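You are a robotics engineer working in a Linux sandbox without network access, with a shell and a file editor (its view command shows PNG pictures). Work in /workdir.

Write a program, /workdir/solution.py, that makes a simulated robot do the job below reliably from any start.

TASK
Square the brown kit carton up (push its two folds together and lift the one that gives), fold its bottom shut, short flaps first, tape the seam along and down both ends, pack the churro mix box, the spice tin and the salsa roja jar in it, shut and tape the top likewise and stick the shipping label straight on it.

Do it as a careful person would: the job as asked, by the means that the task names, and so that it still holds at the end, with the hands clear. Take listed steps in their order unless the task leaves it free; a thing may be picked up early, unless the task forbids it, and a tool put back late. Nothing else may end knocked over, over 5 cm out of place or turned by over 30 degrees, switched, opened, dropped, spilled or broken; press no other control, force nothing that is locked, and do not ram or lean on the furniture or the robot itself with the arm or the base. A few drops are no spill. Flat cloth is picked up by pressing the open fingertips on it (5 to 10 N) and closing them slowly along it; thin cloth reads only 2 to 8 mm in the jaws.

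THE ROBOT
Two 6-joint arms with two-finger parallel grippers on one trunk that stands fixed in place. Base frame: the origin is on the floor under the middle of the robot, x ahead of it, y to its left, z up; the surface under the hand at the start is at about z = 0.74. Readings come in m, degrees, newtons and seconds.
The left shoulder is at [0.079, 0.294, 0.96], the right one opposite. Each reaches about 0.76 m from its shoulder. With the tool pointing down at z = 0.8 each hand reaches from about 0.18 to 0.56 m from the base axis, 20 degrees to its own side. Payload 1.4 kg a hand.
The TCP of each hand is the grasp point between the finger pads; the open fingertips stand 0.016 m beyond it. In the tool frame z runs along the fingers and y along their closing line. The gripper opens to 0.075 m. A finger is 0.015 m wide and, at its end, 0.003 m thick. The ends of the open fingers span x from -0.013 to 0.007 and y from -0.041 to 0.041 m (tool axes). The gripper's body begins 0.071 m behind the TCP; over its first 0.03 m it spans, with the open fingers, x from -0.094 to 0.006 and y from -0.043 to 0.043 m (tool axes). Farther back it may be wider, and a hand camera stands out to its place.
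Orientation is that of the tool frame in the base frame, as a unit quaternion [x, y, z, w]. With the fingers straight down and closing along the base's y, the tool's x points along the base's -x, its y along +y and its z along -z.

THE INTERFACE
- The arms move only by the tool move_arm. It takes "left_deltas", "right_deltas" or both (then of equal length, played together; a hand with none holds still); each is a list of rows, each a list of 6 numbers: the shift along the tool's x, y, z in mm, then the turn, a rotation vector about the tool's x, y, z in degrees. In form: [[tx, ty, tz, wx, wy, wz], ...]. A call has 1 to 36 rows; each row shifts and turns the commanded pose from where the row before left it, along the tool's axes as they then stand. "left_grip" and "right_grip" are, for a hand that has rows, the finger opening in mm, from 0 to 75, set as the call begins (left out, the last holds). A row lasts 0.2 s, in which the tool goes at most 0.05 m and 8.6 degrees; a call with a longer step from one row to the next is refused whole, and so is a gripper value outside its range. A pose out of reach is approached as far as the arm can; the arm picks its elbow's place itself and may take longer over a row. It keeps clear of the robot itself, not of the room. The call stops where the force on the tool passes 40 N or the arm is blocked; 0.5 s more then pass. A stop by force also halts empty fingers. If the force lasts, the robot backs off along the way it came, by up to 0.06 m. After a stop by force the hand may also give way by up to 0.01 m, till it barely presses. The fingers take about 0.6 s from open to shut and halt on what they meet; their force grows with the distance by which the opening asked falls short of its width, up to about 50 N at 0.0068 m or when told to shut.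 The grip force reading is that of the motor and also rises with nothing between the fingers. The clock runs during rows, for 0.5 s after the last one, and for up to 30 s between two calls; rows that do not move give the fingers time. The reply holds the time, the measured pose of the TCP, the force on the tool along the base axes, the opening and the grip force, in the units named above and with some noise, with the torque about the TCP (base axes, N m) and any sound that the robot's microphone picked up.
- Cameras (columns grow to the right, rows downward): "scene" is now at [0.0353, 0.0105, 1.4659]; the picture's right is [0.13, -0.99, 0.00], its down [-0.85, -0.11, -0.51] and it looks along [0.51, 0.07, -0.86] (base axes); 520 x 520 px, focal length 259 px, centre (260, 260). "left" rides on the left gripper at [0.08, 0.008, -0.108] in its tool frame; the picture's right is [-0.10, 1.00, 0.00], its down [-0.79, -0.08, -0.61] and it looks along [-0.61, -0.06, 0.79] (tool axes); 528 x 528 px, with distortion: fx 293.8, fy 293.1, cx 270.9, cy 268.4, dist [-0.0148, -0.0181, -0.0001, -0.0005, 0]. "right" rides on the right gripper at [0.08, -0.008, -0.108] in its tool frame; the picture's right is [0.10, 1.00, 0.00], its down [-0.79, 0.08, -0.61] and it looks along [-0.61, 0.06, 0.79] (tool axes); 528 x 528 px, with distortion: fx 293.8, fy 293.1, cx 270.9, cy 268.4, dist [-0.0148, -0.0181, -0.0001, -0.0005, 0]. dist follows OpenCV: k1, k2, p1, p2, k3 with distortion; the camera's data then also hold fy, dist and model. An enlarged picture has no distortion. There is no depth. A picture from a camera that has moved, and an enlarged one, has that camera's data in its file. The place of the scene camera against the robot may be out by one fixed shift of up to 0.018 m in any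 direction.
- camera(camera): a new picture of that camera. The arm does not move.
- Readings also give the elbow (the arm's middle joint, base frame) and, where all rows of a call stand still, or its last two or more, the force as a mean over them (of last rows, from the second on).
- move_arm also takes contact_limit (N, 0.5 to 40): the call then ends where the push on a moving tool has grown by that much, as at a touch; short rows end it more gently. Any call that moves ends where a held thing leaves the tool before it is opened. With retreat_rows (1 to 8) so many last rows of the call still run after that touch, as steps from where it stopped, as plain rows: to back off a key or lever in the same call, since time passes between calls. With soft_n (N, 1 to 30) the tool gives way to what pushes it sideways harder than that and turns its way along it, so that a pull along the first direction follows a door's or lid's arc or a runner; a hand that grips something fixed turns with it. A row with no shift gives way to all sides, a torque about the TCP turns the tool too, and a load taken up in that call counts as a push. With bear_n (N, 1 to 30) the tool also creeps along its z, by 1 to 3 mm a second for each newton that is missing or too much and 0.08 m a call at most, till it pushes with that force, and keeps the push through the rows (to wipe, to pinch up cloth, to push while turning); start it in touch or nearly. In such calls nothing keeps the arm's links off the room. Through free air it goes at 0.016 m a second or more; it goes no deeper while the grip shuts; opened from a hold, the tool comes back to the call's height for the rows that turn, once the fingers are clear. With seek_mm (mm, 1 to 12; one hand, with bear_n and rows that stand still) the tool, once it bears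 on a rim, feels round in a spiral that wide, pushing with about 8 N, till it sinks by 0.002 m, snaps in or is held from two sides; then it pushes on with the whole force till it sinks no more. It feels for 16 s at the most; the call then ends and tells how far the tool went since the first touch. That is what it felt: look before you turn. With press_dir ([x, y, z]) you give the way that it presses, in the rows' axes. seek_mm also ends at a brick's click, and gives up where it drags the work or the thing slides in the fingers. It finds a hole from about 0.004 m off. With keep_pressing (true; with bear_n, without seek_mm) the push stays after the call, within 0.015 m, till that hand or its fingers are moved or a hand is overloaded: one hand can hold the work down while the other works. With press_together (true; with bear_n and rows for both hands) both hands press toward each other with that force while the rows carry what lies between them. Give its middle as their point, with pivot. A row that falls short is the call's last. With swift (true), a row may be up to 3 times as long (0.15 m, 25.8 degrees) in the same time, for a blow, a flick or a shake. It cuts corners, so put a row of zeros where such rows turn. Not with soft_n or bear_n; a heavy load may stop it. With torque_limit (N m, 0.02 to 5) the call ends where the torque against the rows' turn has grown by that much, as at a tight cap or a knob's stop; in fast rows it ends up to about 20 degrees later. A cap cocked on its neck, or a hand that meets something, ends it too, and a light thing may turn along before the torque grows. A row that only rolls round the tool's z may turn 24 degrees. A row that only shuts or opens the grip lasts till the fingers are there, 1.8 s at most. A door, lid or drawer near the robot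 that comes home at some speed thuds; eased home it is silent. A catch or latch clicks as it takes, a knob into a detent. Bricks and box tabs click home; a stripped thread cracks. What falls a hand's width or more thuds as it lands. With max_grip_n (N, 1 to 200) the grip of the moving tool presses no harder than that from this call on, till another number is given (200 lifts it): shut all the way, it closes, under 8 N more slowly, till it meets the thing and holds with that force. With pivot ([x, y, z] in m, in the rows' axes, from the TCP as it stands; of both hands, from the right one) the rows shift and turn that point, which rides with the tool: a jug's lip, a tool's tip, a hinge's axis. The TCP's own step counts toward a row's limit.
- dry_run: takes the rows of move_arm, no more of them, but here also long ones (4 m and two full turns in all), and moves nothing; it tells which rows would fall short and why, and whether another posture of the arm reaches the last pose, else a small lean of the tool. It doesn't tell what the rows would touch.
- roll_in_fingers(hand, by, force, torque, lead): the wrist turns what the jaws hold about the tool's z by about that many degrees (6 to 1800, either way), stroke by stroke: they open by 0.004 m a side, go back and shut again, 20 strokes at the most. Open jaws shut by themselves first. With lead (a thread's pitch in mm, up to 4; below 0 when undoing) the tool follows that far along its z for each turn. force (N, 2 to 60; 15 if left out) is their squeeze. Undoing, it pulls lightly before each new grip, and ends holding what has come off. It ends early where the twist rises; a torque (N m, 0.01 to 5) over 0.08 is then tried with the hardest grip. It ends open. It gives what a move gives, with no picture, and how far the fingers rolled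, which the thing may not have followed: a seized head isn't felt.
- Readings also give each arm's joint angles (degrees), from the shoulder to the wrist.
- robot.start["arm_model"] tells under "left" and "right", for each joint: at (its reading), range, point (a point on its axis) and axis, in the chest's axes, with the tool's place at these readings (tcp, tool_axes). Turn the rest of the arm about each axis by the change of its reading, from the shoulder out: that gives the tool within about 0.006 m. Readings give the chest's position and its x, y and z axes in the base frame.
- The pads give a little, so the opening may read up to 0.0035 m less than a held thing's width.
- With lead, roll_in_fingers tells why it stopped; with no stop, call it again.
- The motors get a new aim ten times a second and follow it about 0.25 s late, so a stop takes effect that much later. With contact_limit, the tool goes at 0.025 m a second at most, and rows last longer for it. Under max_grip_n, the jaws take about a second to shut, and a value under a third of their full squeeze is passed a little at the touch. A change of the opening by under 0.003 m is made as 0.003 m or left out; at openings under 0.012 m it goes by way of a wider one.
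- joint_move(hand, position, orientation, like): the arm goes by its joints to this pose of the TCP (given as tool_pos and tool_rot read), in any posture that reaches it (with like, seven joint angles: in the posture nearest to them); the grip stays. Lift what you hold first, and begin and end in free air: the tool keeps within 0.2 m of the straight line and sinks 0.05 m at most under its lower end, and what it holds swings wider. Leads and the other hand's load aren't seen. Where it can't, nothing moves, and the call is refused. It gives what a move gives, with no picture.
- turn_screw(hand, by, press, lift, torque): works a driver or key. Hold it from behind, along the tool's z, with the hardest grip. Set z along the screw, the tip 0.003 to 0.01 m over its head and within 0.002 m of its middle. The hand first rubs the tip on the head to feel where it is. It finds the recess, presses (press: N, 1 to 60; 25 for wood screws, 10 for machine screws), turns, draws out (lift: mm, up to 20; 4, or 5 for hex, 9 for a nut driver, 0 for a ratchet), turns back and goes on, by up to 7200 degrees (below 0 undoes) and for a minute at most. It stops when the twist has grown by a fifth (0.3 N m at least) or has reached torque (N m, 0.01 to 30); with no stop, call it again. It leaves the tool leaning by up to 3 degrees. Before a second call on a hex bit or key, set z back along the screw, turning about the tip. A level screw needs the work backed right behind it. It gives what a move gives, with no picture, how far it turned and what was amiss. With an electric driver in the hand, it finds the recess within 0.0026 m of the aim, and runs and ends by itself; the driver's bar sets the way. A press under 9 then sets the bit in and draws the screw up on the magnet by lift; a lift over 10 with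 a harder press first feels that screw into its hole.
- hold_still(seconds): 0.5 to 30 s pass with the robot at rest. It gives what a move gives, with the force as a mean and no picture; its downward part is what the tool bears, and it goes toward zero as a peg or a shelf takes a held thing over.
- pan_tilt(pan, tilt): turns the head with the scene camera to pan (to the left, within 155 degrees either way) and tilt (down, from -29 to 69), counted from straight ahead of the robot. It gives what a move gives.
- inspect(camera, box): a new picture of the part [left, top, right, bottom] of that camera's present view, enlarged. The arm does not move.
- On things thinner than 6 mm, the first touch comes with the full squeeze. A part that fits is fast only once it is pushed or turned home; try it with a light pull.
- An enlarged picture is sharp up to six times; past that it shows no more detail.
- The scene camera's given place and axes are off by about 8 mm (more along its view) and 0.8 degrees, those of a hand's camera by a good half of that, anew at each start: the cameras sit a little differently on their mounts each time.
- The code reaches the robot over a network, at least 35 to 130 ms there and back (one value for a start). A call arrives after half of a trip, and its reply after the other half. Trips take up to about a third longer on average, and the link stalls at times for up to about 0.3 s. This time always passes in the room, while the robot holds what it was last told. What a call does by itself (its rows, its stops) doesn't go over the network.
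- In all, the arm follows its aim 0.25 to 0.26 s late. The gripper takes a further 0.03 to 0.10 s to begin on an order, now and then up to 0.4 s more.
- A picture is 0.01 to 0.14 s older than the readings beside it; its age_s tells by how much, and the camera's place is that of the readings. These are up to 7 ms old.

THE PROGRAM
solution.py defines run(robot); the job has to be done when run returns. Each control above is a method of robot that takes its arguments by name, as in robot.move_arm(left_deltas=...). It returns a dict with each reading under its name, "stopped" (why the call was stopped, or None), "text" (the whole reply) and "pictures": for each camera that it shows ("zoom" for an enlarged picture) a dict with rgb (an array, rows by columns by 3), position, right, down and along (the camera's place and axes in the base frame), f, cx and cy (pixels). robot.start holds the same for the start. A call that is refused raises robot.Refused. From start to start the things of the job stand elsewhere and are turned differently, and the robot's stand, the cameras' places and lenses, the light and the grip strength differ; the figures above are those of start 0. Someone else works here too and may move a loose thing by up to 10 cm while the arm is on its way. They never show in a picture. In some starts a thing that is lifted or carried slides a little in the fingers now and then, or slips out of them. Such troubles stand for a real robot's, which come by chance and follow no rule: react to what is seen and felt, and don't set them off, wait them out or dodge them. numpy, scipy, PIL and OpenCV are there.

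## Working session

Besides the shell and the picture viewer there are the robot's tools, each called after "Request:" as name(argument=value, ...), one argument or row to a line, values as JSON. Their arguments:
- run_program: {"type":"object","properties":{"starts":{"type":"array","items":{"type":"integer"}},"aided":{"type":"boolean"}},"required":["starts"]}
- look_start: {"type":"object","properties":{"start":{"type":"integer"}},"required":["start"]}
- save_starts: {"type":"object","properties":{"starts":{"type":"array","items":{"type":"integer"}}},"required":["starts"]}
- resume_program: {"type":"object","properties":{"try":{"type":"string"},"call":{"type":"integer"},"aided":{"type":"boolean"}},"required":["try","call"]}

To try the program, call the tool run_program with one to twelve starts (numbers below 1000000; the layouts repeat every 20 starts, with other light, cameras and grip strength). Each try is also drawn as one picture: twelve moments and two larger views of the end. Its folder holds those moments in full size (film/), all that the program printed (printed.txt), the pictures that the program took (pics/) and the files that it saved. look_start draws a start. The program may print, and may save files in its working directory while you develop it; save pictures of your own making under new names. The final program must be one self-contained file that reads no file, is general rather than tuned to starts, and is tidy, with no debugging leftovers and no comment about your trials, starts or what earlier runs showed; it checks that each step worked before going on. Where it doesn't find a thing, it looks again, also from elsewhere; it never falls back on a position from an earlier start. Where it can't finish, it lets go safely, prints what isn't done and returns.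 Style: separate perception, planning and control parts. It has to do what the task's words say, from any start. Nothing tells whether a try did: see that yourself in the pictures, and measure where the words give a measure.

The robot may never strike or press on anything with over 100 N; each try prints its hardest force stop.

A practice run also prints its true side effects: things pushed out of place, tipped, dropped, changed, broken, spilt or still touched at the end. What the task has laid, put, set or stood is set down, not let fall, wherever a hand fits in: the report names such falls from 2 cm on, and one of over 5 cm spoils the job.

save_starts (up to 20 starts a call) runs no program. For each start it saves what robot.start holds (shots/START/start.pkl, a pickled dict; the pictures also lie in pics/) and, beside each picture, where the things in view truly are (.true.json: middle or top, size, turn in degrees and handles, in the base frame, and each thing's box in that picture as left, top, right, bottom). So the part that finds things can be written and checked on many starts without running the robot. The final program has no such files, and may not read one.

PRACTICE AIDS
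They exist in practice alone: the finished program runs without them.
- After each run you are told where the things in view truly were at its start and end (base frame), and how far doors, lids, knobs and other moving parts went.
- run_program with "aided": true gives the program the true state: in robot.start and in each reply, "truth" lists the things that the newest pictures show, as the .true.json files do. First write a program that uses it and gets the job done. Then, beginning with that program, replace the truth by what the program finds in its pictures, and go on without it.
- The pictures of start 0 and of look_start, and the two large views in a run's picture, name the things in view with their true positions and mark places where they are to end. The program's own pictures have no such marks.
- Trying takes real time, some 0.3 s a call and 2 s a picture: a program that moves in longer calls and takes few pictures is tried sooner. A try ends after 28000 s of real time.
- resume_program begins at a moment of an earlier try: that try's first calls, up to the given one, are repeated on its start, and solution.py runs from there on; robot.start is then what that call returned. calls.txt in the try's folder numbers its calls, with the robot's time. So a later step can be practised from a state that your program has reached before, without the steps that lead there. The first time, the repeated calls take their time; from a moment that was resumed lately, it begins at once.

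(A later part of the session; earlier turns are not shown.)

View /workdir/m.png

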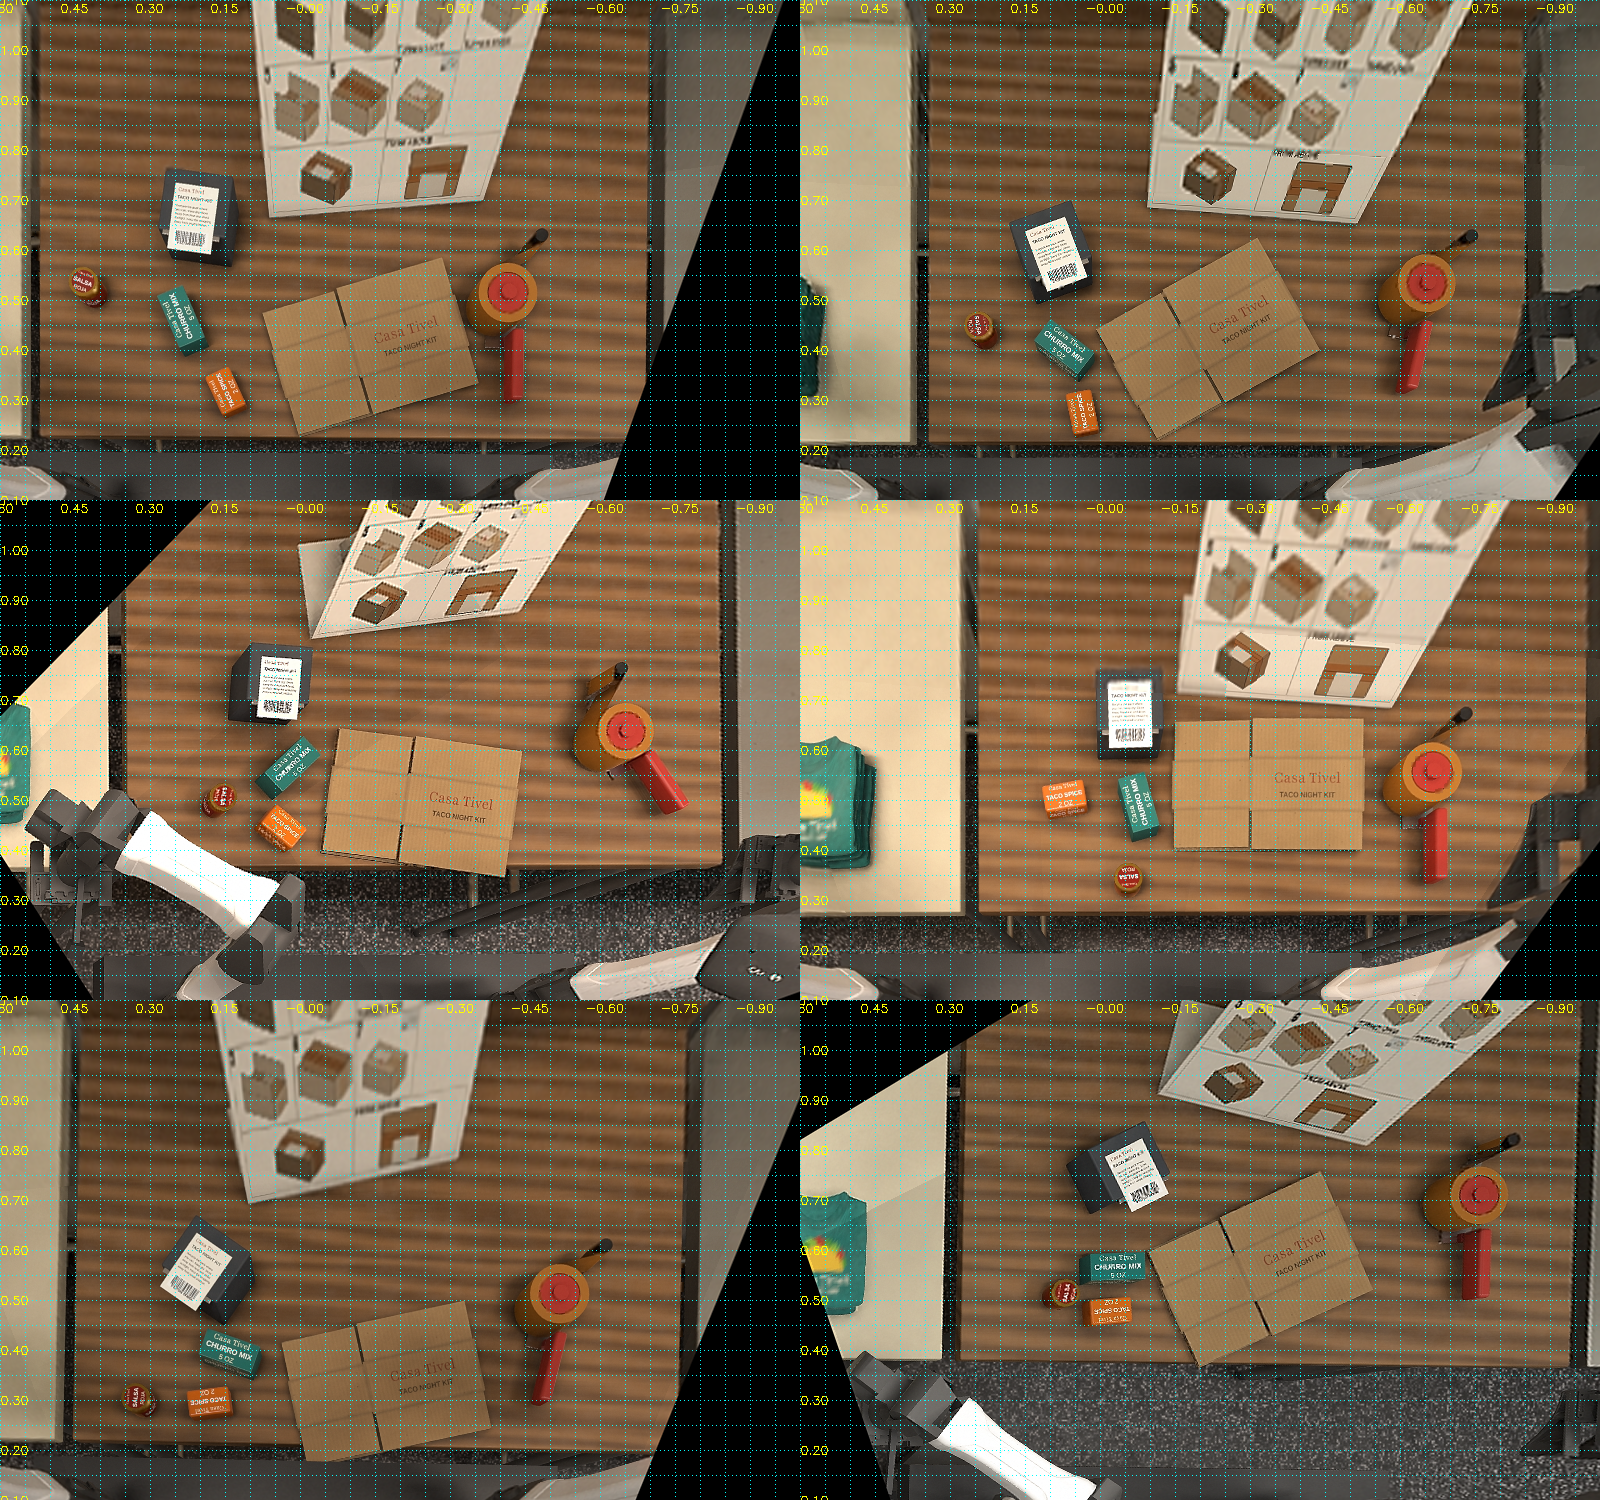

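```bash
cd /workdir; ls -la . dev lib; cat build.sh lg
```

```text
.:
total 5372
drwxr-xr-x  8 agent agent    4096 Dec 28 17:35 .
drwxr-xr-x 22 root  root     4096 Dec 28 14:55 ..
-rwxr-xr-x  1 agent agent     330 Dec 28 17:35 build.sh
drwxr-xr-x  2 agent agent    4096 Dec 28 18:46 dev
-rwxr-xr-x  1 agent agent     110 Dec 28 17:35 lg
drwxr-xr-x  3 agent agent    4096 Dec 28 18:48 lib
-rw-r--r--  1 agent agent 3521460 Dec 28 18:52 m.png
-rw-r--r--  1 agent agent 1914874 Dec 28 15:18 m2.png
-rw-r--r--  1 agent agent     665 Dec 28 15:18 mont.py
drwxr-xr-x  2 agent agent    4096 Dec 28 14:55 pics
drwxr-xr-x 32 agent agent    4096 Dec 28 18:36 runs
drwxr-xr-x 22 agent agent    4096 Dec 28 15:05 shots
-rw-r--r--  1 agent agent    1590 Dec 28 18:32 solution.py
drwxr-xr-x  3 agent agent    4096 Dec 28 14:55 start0
-rw-r--r--  1 agent agent     578 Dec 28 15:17 t0.py

dev:
total 64
drwxr-xr-x 2 agent agent 4096 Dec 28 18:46 .
drwxr-xr-x 8 agent agent 4096 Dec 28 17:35 ..
-rw-r--r-- 1 agent agent 2185 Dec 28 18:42 ba.py
-rw-r--r-- 1 agent agent 2124 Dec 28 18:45 ba2.py
-rw-r--r-- 1 agent agent 1945 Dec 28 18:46 ba3.py
-rw-r--r-- 1 agent agent 1758 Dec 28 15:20 e1.py
-rw-r--r-- 1 agent agent 1477 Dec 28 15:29 e2.py
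-rw-r--r-- 1 agent agent 1972 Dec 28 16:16 e3.py
-rw-r--r-- 1 agent agent 1468 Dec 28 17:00 e4.py
-rw-r--r-- 1 agent agent 1833 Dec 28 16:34 e5.py
-rw-r--r-- 1 agent agent 2241 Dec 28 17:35 e6.py
-rw-r--r-- 1 agent agent 2197 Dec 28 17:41 e7.py
-rw-r--r-- 1 agent agent 1739 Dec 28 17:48 e8.py
-rw-r--r-- 1 agent agent 1012 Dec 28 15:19 k0.py
-rw-r--r-- 1 agent agent  470 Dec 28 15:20 k1.py
-rw-r--r-- 1 agent agent 1329 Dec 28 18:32 s1.py

lib:
total 36
drwxr-xr-x 3 agent agent 4096 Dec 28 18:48 .
drwxr-xr-x 8 agent agent 4096 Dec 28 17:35 ..
drwxr-xr-x 2 agent agent 4096 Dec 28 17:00 __pycache__
-rw-r--r-- 1 agent agent 2037 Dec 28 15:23 cam.py
-rw-r--r-- 1 agent agent  459 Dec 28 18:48 gun.py
-rw-r--r-- 1 agent agent 2556 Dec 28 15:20 kin.py
-rw-r--r-- 1 agent agent 5229 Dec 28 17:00 mot.py
-rw-r--r-- 1 agent agent  486 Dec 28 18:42 sv.py
#!/bin/sh
( echo "import sys; sys.path.insert(0,'/workdir/lib')"; cat $1; cat <<'EOT'

_run=run
def run(robot):
    import contextlib,traceback
    with open('log.txt','w',buffering=1) as f, contextlib.redirect_stdout(f):
        try: _run(robot)
        except Exception: traceback.print_exc(file=f)
EOT
) > /workdir/solution.py
#!/bin/sh
d=$(ls -d /workdir/runs/* | tail -1); echo $d; sed 's/np.float64//g' $d/log.txt | cut -c1-${1:-220}
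```

```bash
cd /workdir; cat lib/kin.py lib/mot.py lib/cam.py lib/gun.py dev/e7.py
```

```text
import numpy as np
from scipy.spatial.transform import Rotation as Rot
X,Y,Z=np.eye(3)
def unit(v):
    v=np.asarray(v,float); return v/np.linalg.norm(v)
def rot(axis,deg): return Rot.from_rotvec(unit(axis)*np.radians(deg)).as_matrix()
def pose(p,R=np.eye(3)):
    T=np.eye(4);T[:3,:3]=R;T[:3,3]=p;return T
def inv(T): return pose(-T[:3,:3].T@T[:3,3],T[:3,:3].T)
def frame(z,x=None,y=None):
    z=unit(z)
    if x is None: x=np.cross(y,z)
    x=unit(np.asarray(x,float)-z*np.dot(x,z))
    return np.c_[x,np.cross(z,x),z]
def app(T,p): return np.asarray(p,float)@T[:3,:3].T+T[:3,3]
def shift(T,d): return pose(T[:3,3]+np.asarray(d,float),T[:3,:3])
def about(p,axis,deg):
    R=rot(axis,deg);p=np.asarray(p,float);return pose(p-R@p,R)
def rvec(R): return np.degrees(Rot.from_matrix(R).as_rotvec())
def lerp(A,B,t):
    w=Rot.from_matrix(A[:3,:3].T@B[:3,:3]).as_rotvec()
    return pose(A[:3,3]*(1-t)+B[:3,3]*t,A[:3,:3]@Rot.from_rotvec(w*t).as_matrix())
SG={'left':1,'right':-1}
LIM=np.array([[-148,173],[-88,118],[2,175],[-88,88],[2,178],[-118,118.]])
Q0=np.array([0,0,90,0,90,0.])
def joints(side):
    s=SG[side]
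    P=np.array([[.06,.3*s,.92],[.08,.3*s,.96],[.08,.3*s,1.224],[.325,.3*s,1.284],[.399,.3*s,1.284],[.399,.3*s,1.284]])
    A=np.array([-s*Z,Y,Y,Y,s*Z,-s*X])
    return P,A,pose([.5653,.3*s,1.24],np.c_[-Z,Y,X])
def fk(side,q,all=False):
    P,A,T0=joints(side);T=np.eye(4);Ts=[]
    for p,a,d in zip(P,A,np.asarray(q)-Q0):
        T=T@about(p,a,d);Ts.append(T)
    if all: return T@T0,[app(t,p) for t,p in zip(Ts,P)],[t[:3,:3]@a for t,a in zip(Ts,A)]
    return T@T0
def ik(side,T):
    """joint angles and the margin (deg) to the nearest limit; negative when out of reach"""
    s=SG[side];R=T[:3,:3]
    W=T[:3,3]-.1663*R[:,2]-.044*R[:,0]-[.06,.3*s,.96]
    az=np.arctan2(W[1],W[0]);e=np.array([np.cos(az),np.sin(az),0]);n=np.cross(Z,e)
    z=R[:,2];u=unit(z-n*(z@n))
    yaw=np.degrees(np.arcsin(np.clip(z@n,-1,1)))
    pitch=np.degrees(np.arctan2(-u[2],u@e))
    if pitch<-100: pitch+=360
    P=W-.074*u;r,h=P@e-.02,P[2];d=np.hypot(r,h);a,b=.264,np.hypot(.245,.06)
    c=(d*d-a*a-b*b)/(2*a*b);over=max(0,d-a-b)
    bend=np.arccos(np.clip(c,-1,1))
    q2=np.degrees(np.arctan2(r,h)-np.arctan2(b*np.sin(bend),a+b*np.cos(bend)))
    q3=np.degrees(bend+np.arctan2(.06,.245))
    q4=pitch-q2-(q3-90)
    x0=np.cross(n,u);y0=np.cross(z,x0)
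    roll=np.degrees(np.arctan2(R[:,0]@y0,R[:,0]@x0))
    q=np.array([-s*np.degrees(az),q2,q3,q4,90+s*yaw,-s*roll])
    m=min((q-LIM[:,0]).min(),(LIM[:,1]-q).min(),np.degrees(bend)-over*1000)
    return q,m
from kin import *
import pickle, os
np.set_printoptions(precision=4,suppress=True,linewidth=200)
def tpose(r,side): return pose(r[side+'_tool_pos'],Rot.from_quat(r[side+'_tool_rot']).as_matrix())
def row(A,B):
    D=inv(A)@B;return [float(v) for v in np.r_[D[:3,3]*1000,rvec(D[:3,:3])]]
class Rig:
    def __init__(s,robot):
        s.robot=robot;s.last=robot.start;s.watch=[];s.log=[]
        s.T={};s.cmd={};s.F={};s.q={};s.w={}
        if 'left_tool_pos' not in robot.start: s.last=robot.hold_still(seconds=.5)
        s.read(s.last);s.cmd=dict(s.T);s.truth=robot.start.get('truth');s.scene0=(robot.start.get('pictures') or {}).get('scene') or s.pic('scene')
        s.mem={};s.restore()
    def restore(s):
        import glob
        if not s.last.get('clock'): return
        for f in sorted(glob.glob('/workdir/runs/*/state.pkl'))[::-1][:60]:
            if os.path.abspath(f)==os.path.abspath('state.pkl'): continue
            best=None
            with open(f,'rb') as fh:
                while True:
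                    try: d=pickle.load(fh)
                    except EOFError: break
                    if d['clock']<=s.last['clock']+1e-6: best=d
            if best and s.last['clock']-best['clock']<35 and all(np.abs(best['T'][h]-s.T[h]).max()<.002 for h in SG):
                s.cmd=best['cmd'];s.mem=best['mem'];print('restored',f,best['clock']);return
        print('NOT restored')
    def save(s):
        with open('state.pkl','ab') as fh: pickle.dump(dict(clock=s.last['clock'],T=s.T,cmd=s.cmd,mem=s.mem,q=s.q,F=s.F,M={h:s.last.get(h+'_moment') for h in SG},w=s.w),fh)
    def read(s,r):
        s.last=r
        for h in SG:
            if h+'_tool_pos' in r:
                s.T[h]=tpose(r,h);s.F[h]=np.array(r[h+'_contact_force']);s.q[h]=np.delete(r[h+'_joint angles'],2);s.w[h]=r[h+'_gripper_width']
        return r
    def show(s,tag='',hands=('left','right')):
        for h in hands:
            print(f"{tag} t={s.last.get('clock')} {h[0]} p={s.T[h][:3,3].round(3)} d={((s.T[h][:3,3]-s.cmd[h][:3,3])*1000).round(0)} da={rvec(s.T[h][:3,:3]@s.cmd[h][:3,:3].T).round(1)} F={s.F[h]} w={s.w[h]} q={s.q[h].round(0)}")

    def jump(s,h,T):
        q,m=ik(h,T)
        if m<0: print('jump: out of reach',h,q,m)
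        r=s.read(s.robot.joint_move(hand=h,position=[float(v) for v in T[:3,3]],orientation=[float(v) for v in Rot.from_matrix(T[:3,:3]).as_quat()],like=[float(v) for v in np.insert(q,2,0)]))
        s.cmd[h]=T;s.save();return r
    def pic(s,cam,box=None):
        r=s.robot.inspect(camera=cam,box=box) if box is not None else s.robot.camera(camera=cam)
        s.truth=r.get('truth')
        return r['pictures']['zoom' if box is not None else cam]
    def go(s,left=None,right=None,v=.12,w=30,grip=None,hold=0,**opt):
        """follow waypoint lists (or single poses) with one or both hands"""
        paths={h:(p if isinstance(p,list) else [p]) for h,p in (('left',left),('right',right)) if p is not None}
        n=max(len(p) for p in paths.values());seq={h:[] for h in paths};cur={h:s.cmd[h] for h in paths}
        for k in range(n):
            nxt={h:p[min(k,len(p)-1)] for h,p in paths.items()};m=1
            for h in paths:
                d=np.array(row(cur[h],nxt[h]));m=max(m,int(np.ceil(max(np.linalg.norm(d[:3])/(v*200),np.linalg.norm(d[3:])/(w*.2))-1e-6)))
            for h in paths: seq[h]+=[lerp(cur[h],nxt[h],(i+1)/m) for i in range(m)]
            cur=nxt
        for h in paths:
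            seq[h]+=[seq[h][-1]]*hold
            ms=[ik(h,T) for T in seq[h]];k=int(np.argmin([m[1] for m in ms]))
            if ms[k][1]<0: print('WARN reach',h,k,len(ms),ms[k])
        N=len(next(iter(seq.values())))
        for i in range(0,N,36):
            args=dict(opt)
            for h in paths:
                part=[s.cmd[h]]+seq[h][i:i+36];args[h+'_deltas']=[row(a,b) for a,b in zip(part,part[1:])];s.cmd[h]=part[-1]
                if grip and h in grip and i==0: args[h+'_grip']=grip[h]
            r=s.read(s.robot.move_arm(**args))
            if r.get('truth'): s.truth=r['truth']
            if r['stopped']:
                print('   STOP',r['stopped'][:75])
                for h in paths: s.cmd[h]=s.T[h]
                s.save();break
            s.save()
        return r
    def grip(s,rows=3,**g):
        o={k:g.pop(k) for k in list(g) if k not in SG}
        return s.go(**{h:s.cmd[h] for h in g},grip=g,hold=rows-1,**o)
    def snap(s,centre,size=.5,tag=''):
        from cam import Cam
        c=Cam(s.scene0);uv=c.proj(np.array(centre,float));half=size/2*c.K[0,0]/np.linalg.norm(c.T[:3,3]-centre)
        uv=np.clip(uv,half,520-half)
        p=s.pic('scene',[int(uv[0]-half),int(uv[1]-half),int(uv[0]+half),int(uv[1]+half)]);s.state(tag);return p
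    def state(s,tag=''):
        o=[]
        for t in s.truth or []:
            n=t['name'].replace('brown kit carton','C')
            if 'now' in t: o.append(''.join(w[0] if w not in('bottom','back') else w[:2] for w in n.split()[1:])+f"={t['now']:.0f}")
            elif n=='C' or any(w in n for w in s.watch): o.append(f"{n}{t.get('centre')} y{t.get('yaw')} t{t.get('tilt')}")
        print('  #',tag,' '.join(sorted(o)))
def thing(truth,name):
    for t in truth:
        if t['name']==name: return t
from kin import *
import cv2, json
from PIL import Image
def loadpic(path):
    d=json.load(open(path+'.json'));d['rgb']=np.array(Image.open(path+'.png').convert('RGB'));return d
class Cam:
    def __init__(s,p,T=None):
        s.rgb=p['rgb'];s.T=pose(p['position'],frame(p['along'],x=p['right'])) if T is None else T
        s.K=np.array([[p['f'],0,p['cx']],[0,p.get('fy',p['f']),p['cy']],[0,0,1.]]);s.D=np.array(p.get('dist',np.zeros(5)),float)
    def proj(s,P):
        c=app(inv(s.T),P);x=c[...,0]/c[...,2];y=c[...,1]/c[...,2];r=np.minimum(x*x+y*y,2.2);k1,k2,p1,p2,k3=s.D
        g=1+k1*r+k2*r*r
        u=x*g+2*p1*x*y+p2*(r+2*x*x);v=y*g+p1*(r+2*y*y)+2*p2*x*y
        out=np.stack([u*s.K[0,0]+s.K[0,2],v*s.K[1,1]+s.K[1,2]],-1)
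        out[c[...,2]<=0]=-1e4
        return out
    def ray(s,uv):
        n=cv2.undistortPoints(np.array(uv,float).reshape(-1,1,2),s.K,s.D).reshape(-1,2)
        return (np.c_[n,np.ones(len(n))]@s.T[:3,:3].T).reshape(np.shape(uv)[:-1]+(3,))
    def onz(s,uv,z):
        d=s.ray(uv);o=s.T[:3,3];return o+d*((z-o[2])/d[...,2])[...,None]
    def top(s,z,x0,x1,y0,y1,res=.001):
        xs=np.arange(x1,x0,-res);ys=np.arange(y1,y0,-res)
        P=np.stack(np.broadcast_arrays(xs[:,None],ys[None,:],z),-1);uv=s.proj(P).astype(np.float32)
        return cv2.remap(s.rgb,uv[...,0]-.5,uv[...,1]-.5,cv2.INTER_CUBIC)
def grid(im,x1,y1,res,step=.01):
    im=im.copy();h,w=im.shape[:2]
    for k in range(int(h*res/step)+1):
        r=int(round(k*step/res));im[r:r+1,::4]=(0,255,255)
        if k%2==0: cv2.putText(im,f'{x1-k*step:.2f}',(0,r+4),0,.4,(255,255,0))
    for k in range(int(w*res/step)+1):
        c=int(round(k*step/res));im[::4,c:c+1]=(0,255,255)
        if k%3==0: cv2.putText(im,f'{y1-k*step:.2f}',(c-15,12),0,.4,(255,255,0))
    return im
def tri(cams,uvs):
    A=np.zeros((3,3));b=np.zeros(3)
    for c,uv in zip(cams,uvs):
        d=unit(c.ray(uv));M=np.eye(3)-np.outer(d,d);A+=M;b+=M@c.T[:3,3]
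    p=np.linalg.solve(A,b);return p,[np.linalg.norm(c.proj(p)-uv).round(1) for c,uv in zip(cams,uvs)]
from kin import *
ROLLER=np.array([.235,-.035,0])
def gun_at(P,t,el):
    c,s=np.cos(np.radians(el)),np.sin(np.radians(el));u=-(t*c+Z*s);v=-t*s+Z*c;R=np.c_[u,v,np.cross(u,v)]
    return pose(P-R@ROLLER,R)
def grip_on(beta,flip,along=.04):
    c,s=np.cos(np.radians(beta)),np.sin(np.radians(beta));z=np.array([s,0,-c]);x=np.array([c,0,s])*(1 if flip else -1)
    return pose([along,0,0],frame(z,x=x))
def lying(p,yaw): return pose([p[0],p[1],.769],rot(Z,yaw))
from mot import *
def run(robot):
    g=Rig(robot)
    def geo():
        c=thing(g.truth,'brown kit carton');yaw=np.radians(c['yaw']);e=np.array([np.cos(yaw),np.sin(yaw),0]);a=np.cross(Z,e)
        O=np.array(c['centre']);O[2]=.74;return O,e,a
    def lw():
        for t in g.truth:
            if 'left wall' in t['name']: return t['now']
            if 'back wall' in t['name']: return 180-t['now']
    O,e,a=geo();W=.007
    TIP={'left':np.array([-.003,-.002,.016]),'right':np.array([-.003,W/2+.002,.016])}
    def L(h,s,z,lean=45):
        lean*=SG[h];fw=15 if lean>0 else 0
        d=-Z*np.cos(np.radians(lean))+e*np.sin(np.radians(lean));R=rot(e,fw)@frame(d,x=-a)
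        return pose(O+e*s+Z*z-R@TIP[h],R)
    def at(h): p=app(g.T[h],TIP[h])-O;return np.array([p@e,p[2]])
    def rep(tag): print(f"{tag} l={at('left')*1e3} r={at('right')*1e3} F={g.F['left']@e:.1f},{g.F['right']@e:.1f},{g.F['right'][2]:.1f} w={g.w['right']} lw={lw()}")
    np.set_printoptions(precision=1)
    g.go(left=[L('left',-.135,.03),L('left',-.135,-.005)],right=[L('right',.285,.04),L('right',.285,.002)],grip=dict(left=0,right=W*1000),v=.08);rep('touch')
    g.go(left=L('left',-.11+.015,-.005),right=L('right',.26-.015,.002),v=.04);rep('load')
    g.go(left=L('left',-.11+.03,-.003),right=L('right',.26-.03,.05),v=.04);rep('lift')
    for p in (.042,.054,.066,.08):
        g.go(left=L('left',-.11+p,-.003),right=L('right',.26-p,.06),v=.04);rep(p)
        if lw()>6: break
    else: return
    g.snap(O+e*.075,.5)
    def arc(A):
        t=np.radians(A);f=np.array([.11+.15*np.cos(t),.004+.15*np.sin(t)]);d=unit(f-[-.11,0]);pen=np.interp(A,[20,50,90],[p,.03,.02])
        return L('left',-.11+pen*d[0],-.004),L('right',*(f-pen*d))
    A0=22
    for A in [35,50,70,90,100,110]:
        P=[arc(x) for x in np.linspace(A0,A,4)];A0=A
        g.go(left=[q[0] for q in P],right=[q[1] for q in P],v=.05);rep(A)
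    g.snap(O+e*.075,.5)
    g.read(robot.hold_still(seconds=30));g.pic('scene');rep('held')
    for A in [100,90,80,70,60,45,30]:
        t=np.radians(A);f=np.array([.11+.16*np.cos(t)+.01,.004+.16*np.sin(t)])
        g.go(right=L('right',*f),left=L('left',-.112,-.004),v=.05);rep(A)
    g.snap(O+e*.075,.5)
```

View /workdir/start0/pics/000_scene.png

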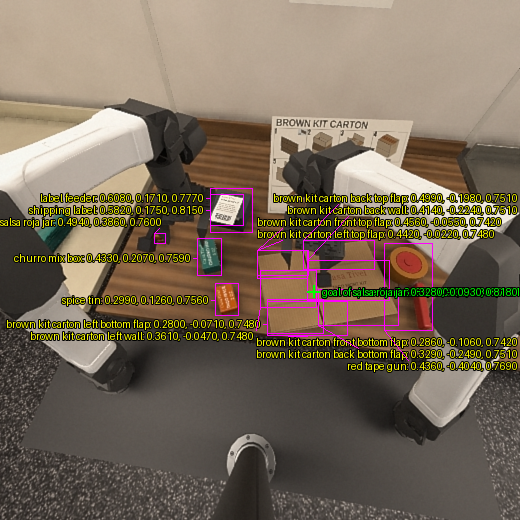

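```bash
cd /workdir; ls runs; ls runs/019* runs/019*/film runs/001*/pics | head -80; cat shots/4/pics/000_scene.true.json | head -120
```

```text
002_start0
003_start0
004_start0
005_start17
006_start17
007_start17
008_start17
009_start17
010_start17
011_start17
012_start17
013_start17
014_start17
015_start17
016_start17
017_start17
018_start17
019_start17
020_start0
020_start1
020_start10
020_start11
020_start2
020_start3
020_start4
020_start5
020_start6
020_start7
020_start8
020_start9
runs/019_start17:
calls.txt
film
film.png
log.txt
pics
printed.txt
solution.py
state.pkl

runs/019_start17/film:
00_59s.png
01_71s.png
02_109s.png
03_139s.png
04_176s.png
05_212s.png
06_279s.png
07_340s.png
08_371s.png
09_410s.png
10_471s.png
11_471s.png
{"time_s": 0.0, "things": [{"name": "brown kit carton", "centre": [0.335, -0.075, 0.742], "size": [0.22, 0.101, 0.004], "yaw": -74.0, "tilt": 0, "foot_top_z": [0.74, 0.743]}, {"name": "churro mix box", "centre": [0.459, 0.3, 0.759], "size": [0.105, 0.052, 0.038], "yaw": 69.0, "tilt": 0, "foot_top_z": [0.74, 0.778], "box": [170, 229, 209, 260]}, {"name": "brown kit carton inside", "top": [0.292, -0.087, 0.818], "size": [0.208, 0.138], "yaw": -74.0}, {"name": "spice tin", "centre": [0.391, 0.173, 0.756], "size": [0.08, 0.05, 0.032], "yaw": -23.0, "tilt": 0, "foot_top_z": [0.74, 0.772], "box": [210, 254, 238, 284]}, {"name": "salsa roja jar", "centre": [0.324, 0.335, 0.76], "size": [0.054, 0.054, 0.041], "yaw": -56.0, "tilt": 0, "foot_top_z": [0.74, 0.781], "box": [154, 269, 176, 291]}, {"name": "shipping label", "centre": [0.581, 0.188, 0.815], "size": [0.076, 0.114, 0.0], "yaw": -97.0, "tilt": 0, "foot_top_z": [0.814, 0.816], "box": [213, 193, 247, 224]}, {"name": "brown kit carton left bottom flap", "centre": [0.244, -0.064, 0.748], "handles":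 [[0.221, -0.096, 0.749]], "moves": "turns", "axis": [0.27, -0.96, 0.03], "pivot": [0.28, -0.054, 0.748], "now": 0.0, "shut_open": [90.0, 0.0], "box": [270, 311, 328, 345]}, {"name": "brown kit carton left wall", "centre": [0.325, -0.041, 0.748], "moves": "turns", "axis": [-0.96, -0.27, 0.0], "pivot": [0.346, -0.113, 0.749], "now": 2.0, "shut_open": [90.0, 0.0], "box": [264, 282, 322, 319]}, {"name": "brown kit carton front bottom flap", "centre": [0.249, -0.099, 0.742], "handles": [[0.211, -0.073, 0.742]], "moves": "turns", "axis": [-0.27, 0.96, 0.0], "pivot": [0.286, -0.089, 0.742], "now": 0.0, "shut_open": [90.0, 0.0], "box": [270, 313, 352, 346]}, {"name": "brown kit carton left top flap", "centre": [0.407, -0.018, 0.748], "handles": [[0.436, -0.01, 0.748]], "moves": "turns", "axis": [-0.27, 0.96, -0.03], "pivot": [0.37, -0.029, 0.748], "now": 0.0, "shut_open": [90.0, 0.0], "box": [262, 262, 311, 287]}, {"name": "brown kit carton front top flap", "centre": [0.42, -0.051, 0.742], "handles": [[0.449, -0.043, 0.742]], "moves": "turns", "axis": [0.27, -0.96, 0.0], "pivot": [0.384, -0.061, 0.742], "now": 0.0, "shut_open": [90.0, 0.0]}, {"name": "brown kit carton back bottom flap", "centre": [0.29, -0.244, 0.751], "handles": [[0.271, -0.286, 0.751]], "moves": "turns", "axis": [0.27, -0.96, 0.0], "pivot": [0.327, -0.233, 0.751], "now": 0.0, "shut_open": [90.0, 0.0], "box": [323, 303, 407, 340]}, {"name": "brown kit carton back wall", "centre": [0.376, -0.219, 0.751], "moves": "turns", "axis": [-0.96, -0.27, 0.0], "pivot": [0.406, -0.325, 0.749], "now": 178.0, "shut_open": [90.0, 0.0], "box": [317, 272, 398, 313]}, {"name": "folded teal t-shirt", "centre": [0.426, 0.788, 0.791], "size": [0.189, 0.229, 0.021], "yaw": -90.0, "tilt": 0, "foot_top_z": [0.779, 0.804], "box": [26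, 208, 76, 262]}, {"name": "brown kit carton back top flap", "centre": [0.461, -0.195, 0.751], "handles": [[0.49, -0.187, 0.751]], "moves": "turns", "axis": [-0.27, 0.96, 0.0], "pivot": [0.424, -0.206, 0.751], "now": 0.0, "shut_open": [90.0, 0.0], "box": [318, 251, 384, 279]}, {"name": "folded teal t-shirt", "centre": [0.428, 0.795, 0.771], "size": [0.189, 0.229, 0.021], "yaw": -89.0, "tilt": 0, "foot_top_z": [0.758, 0.783], "box": [36, 214, 78, 265]}]}ls: cannot access 'runs/001*/pics': No such file or directory
```

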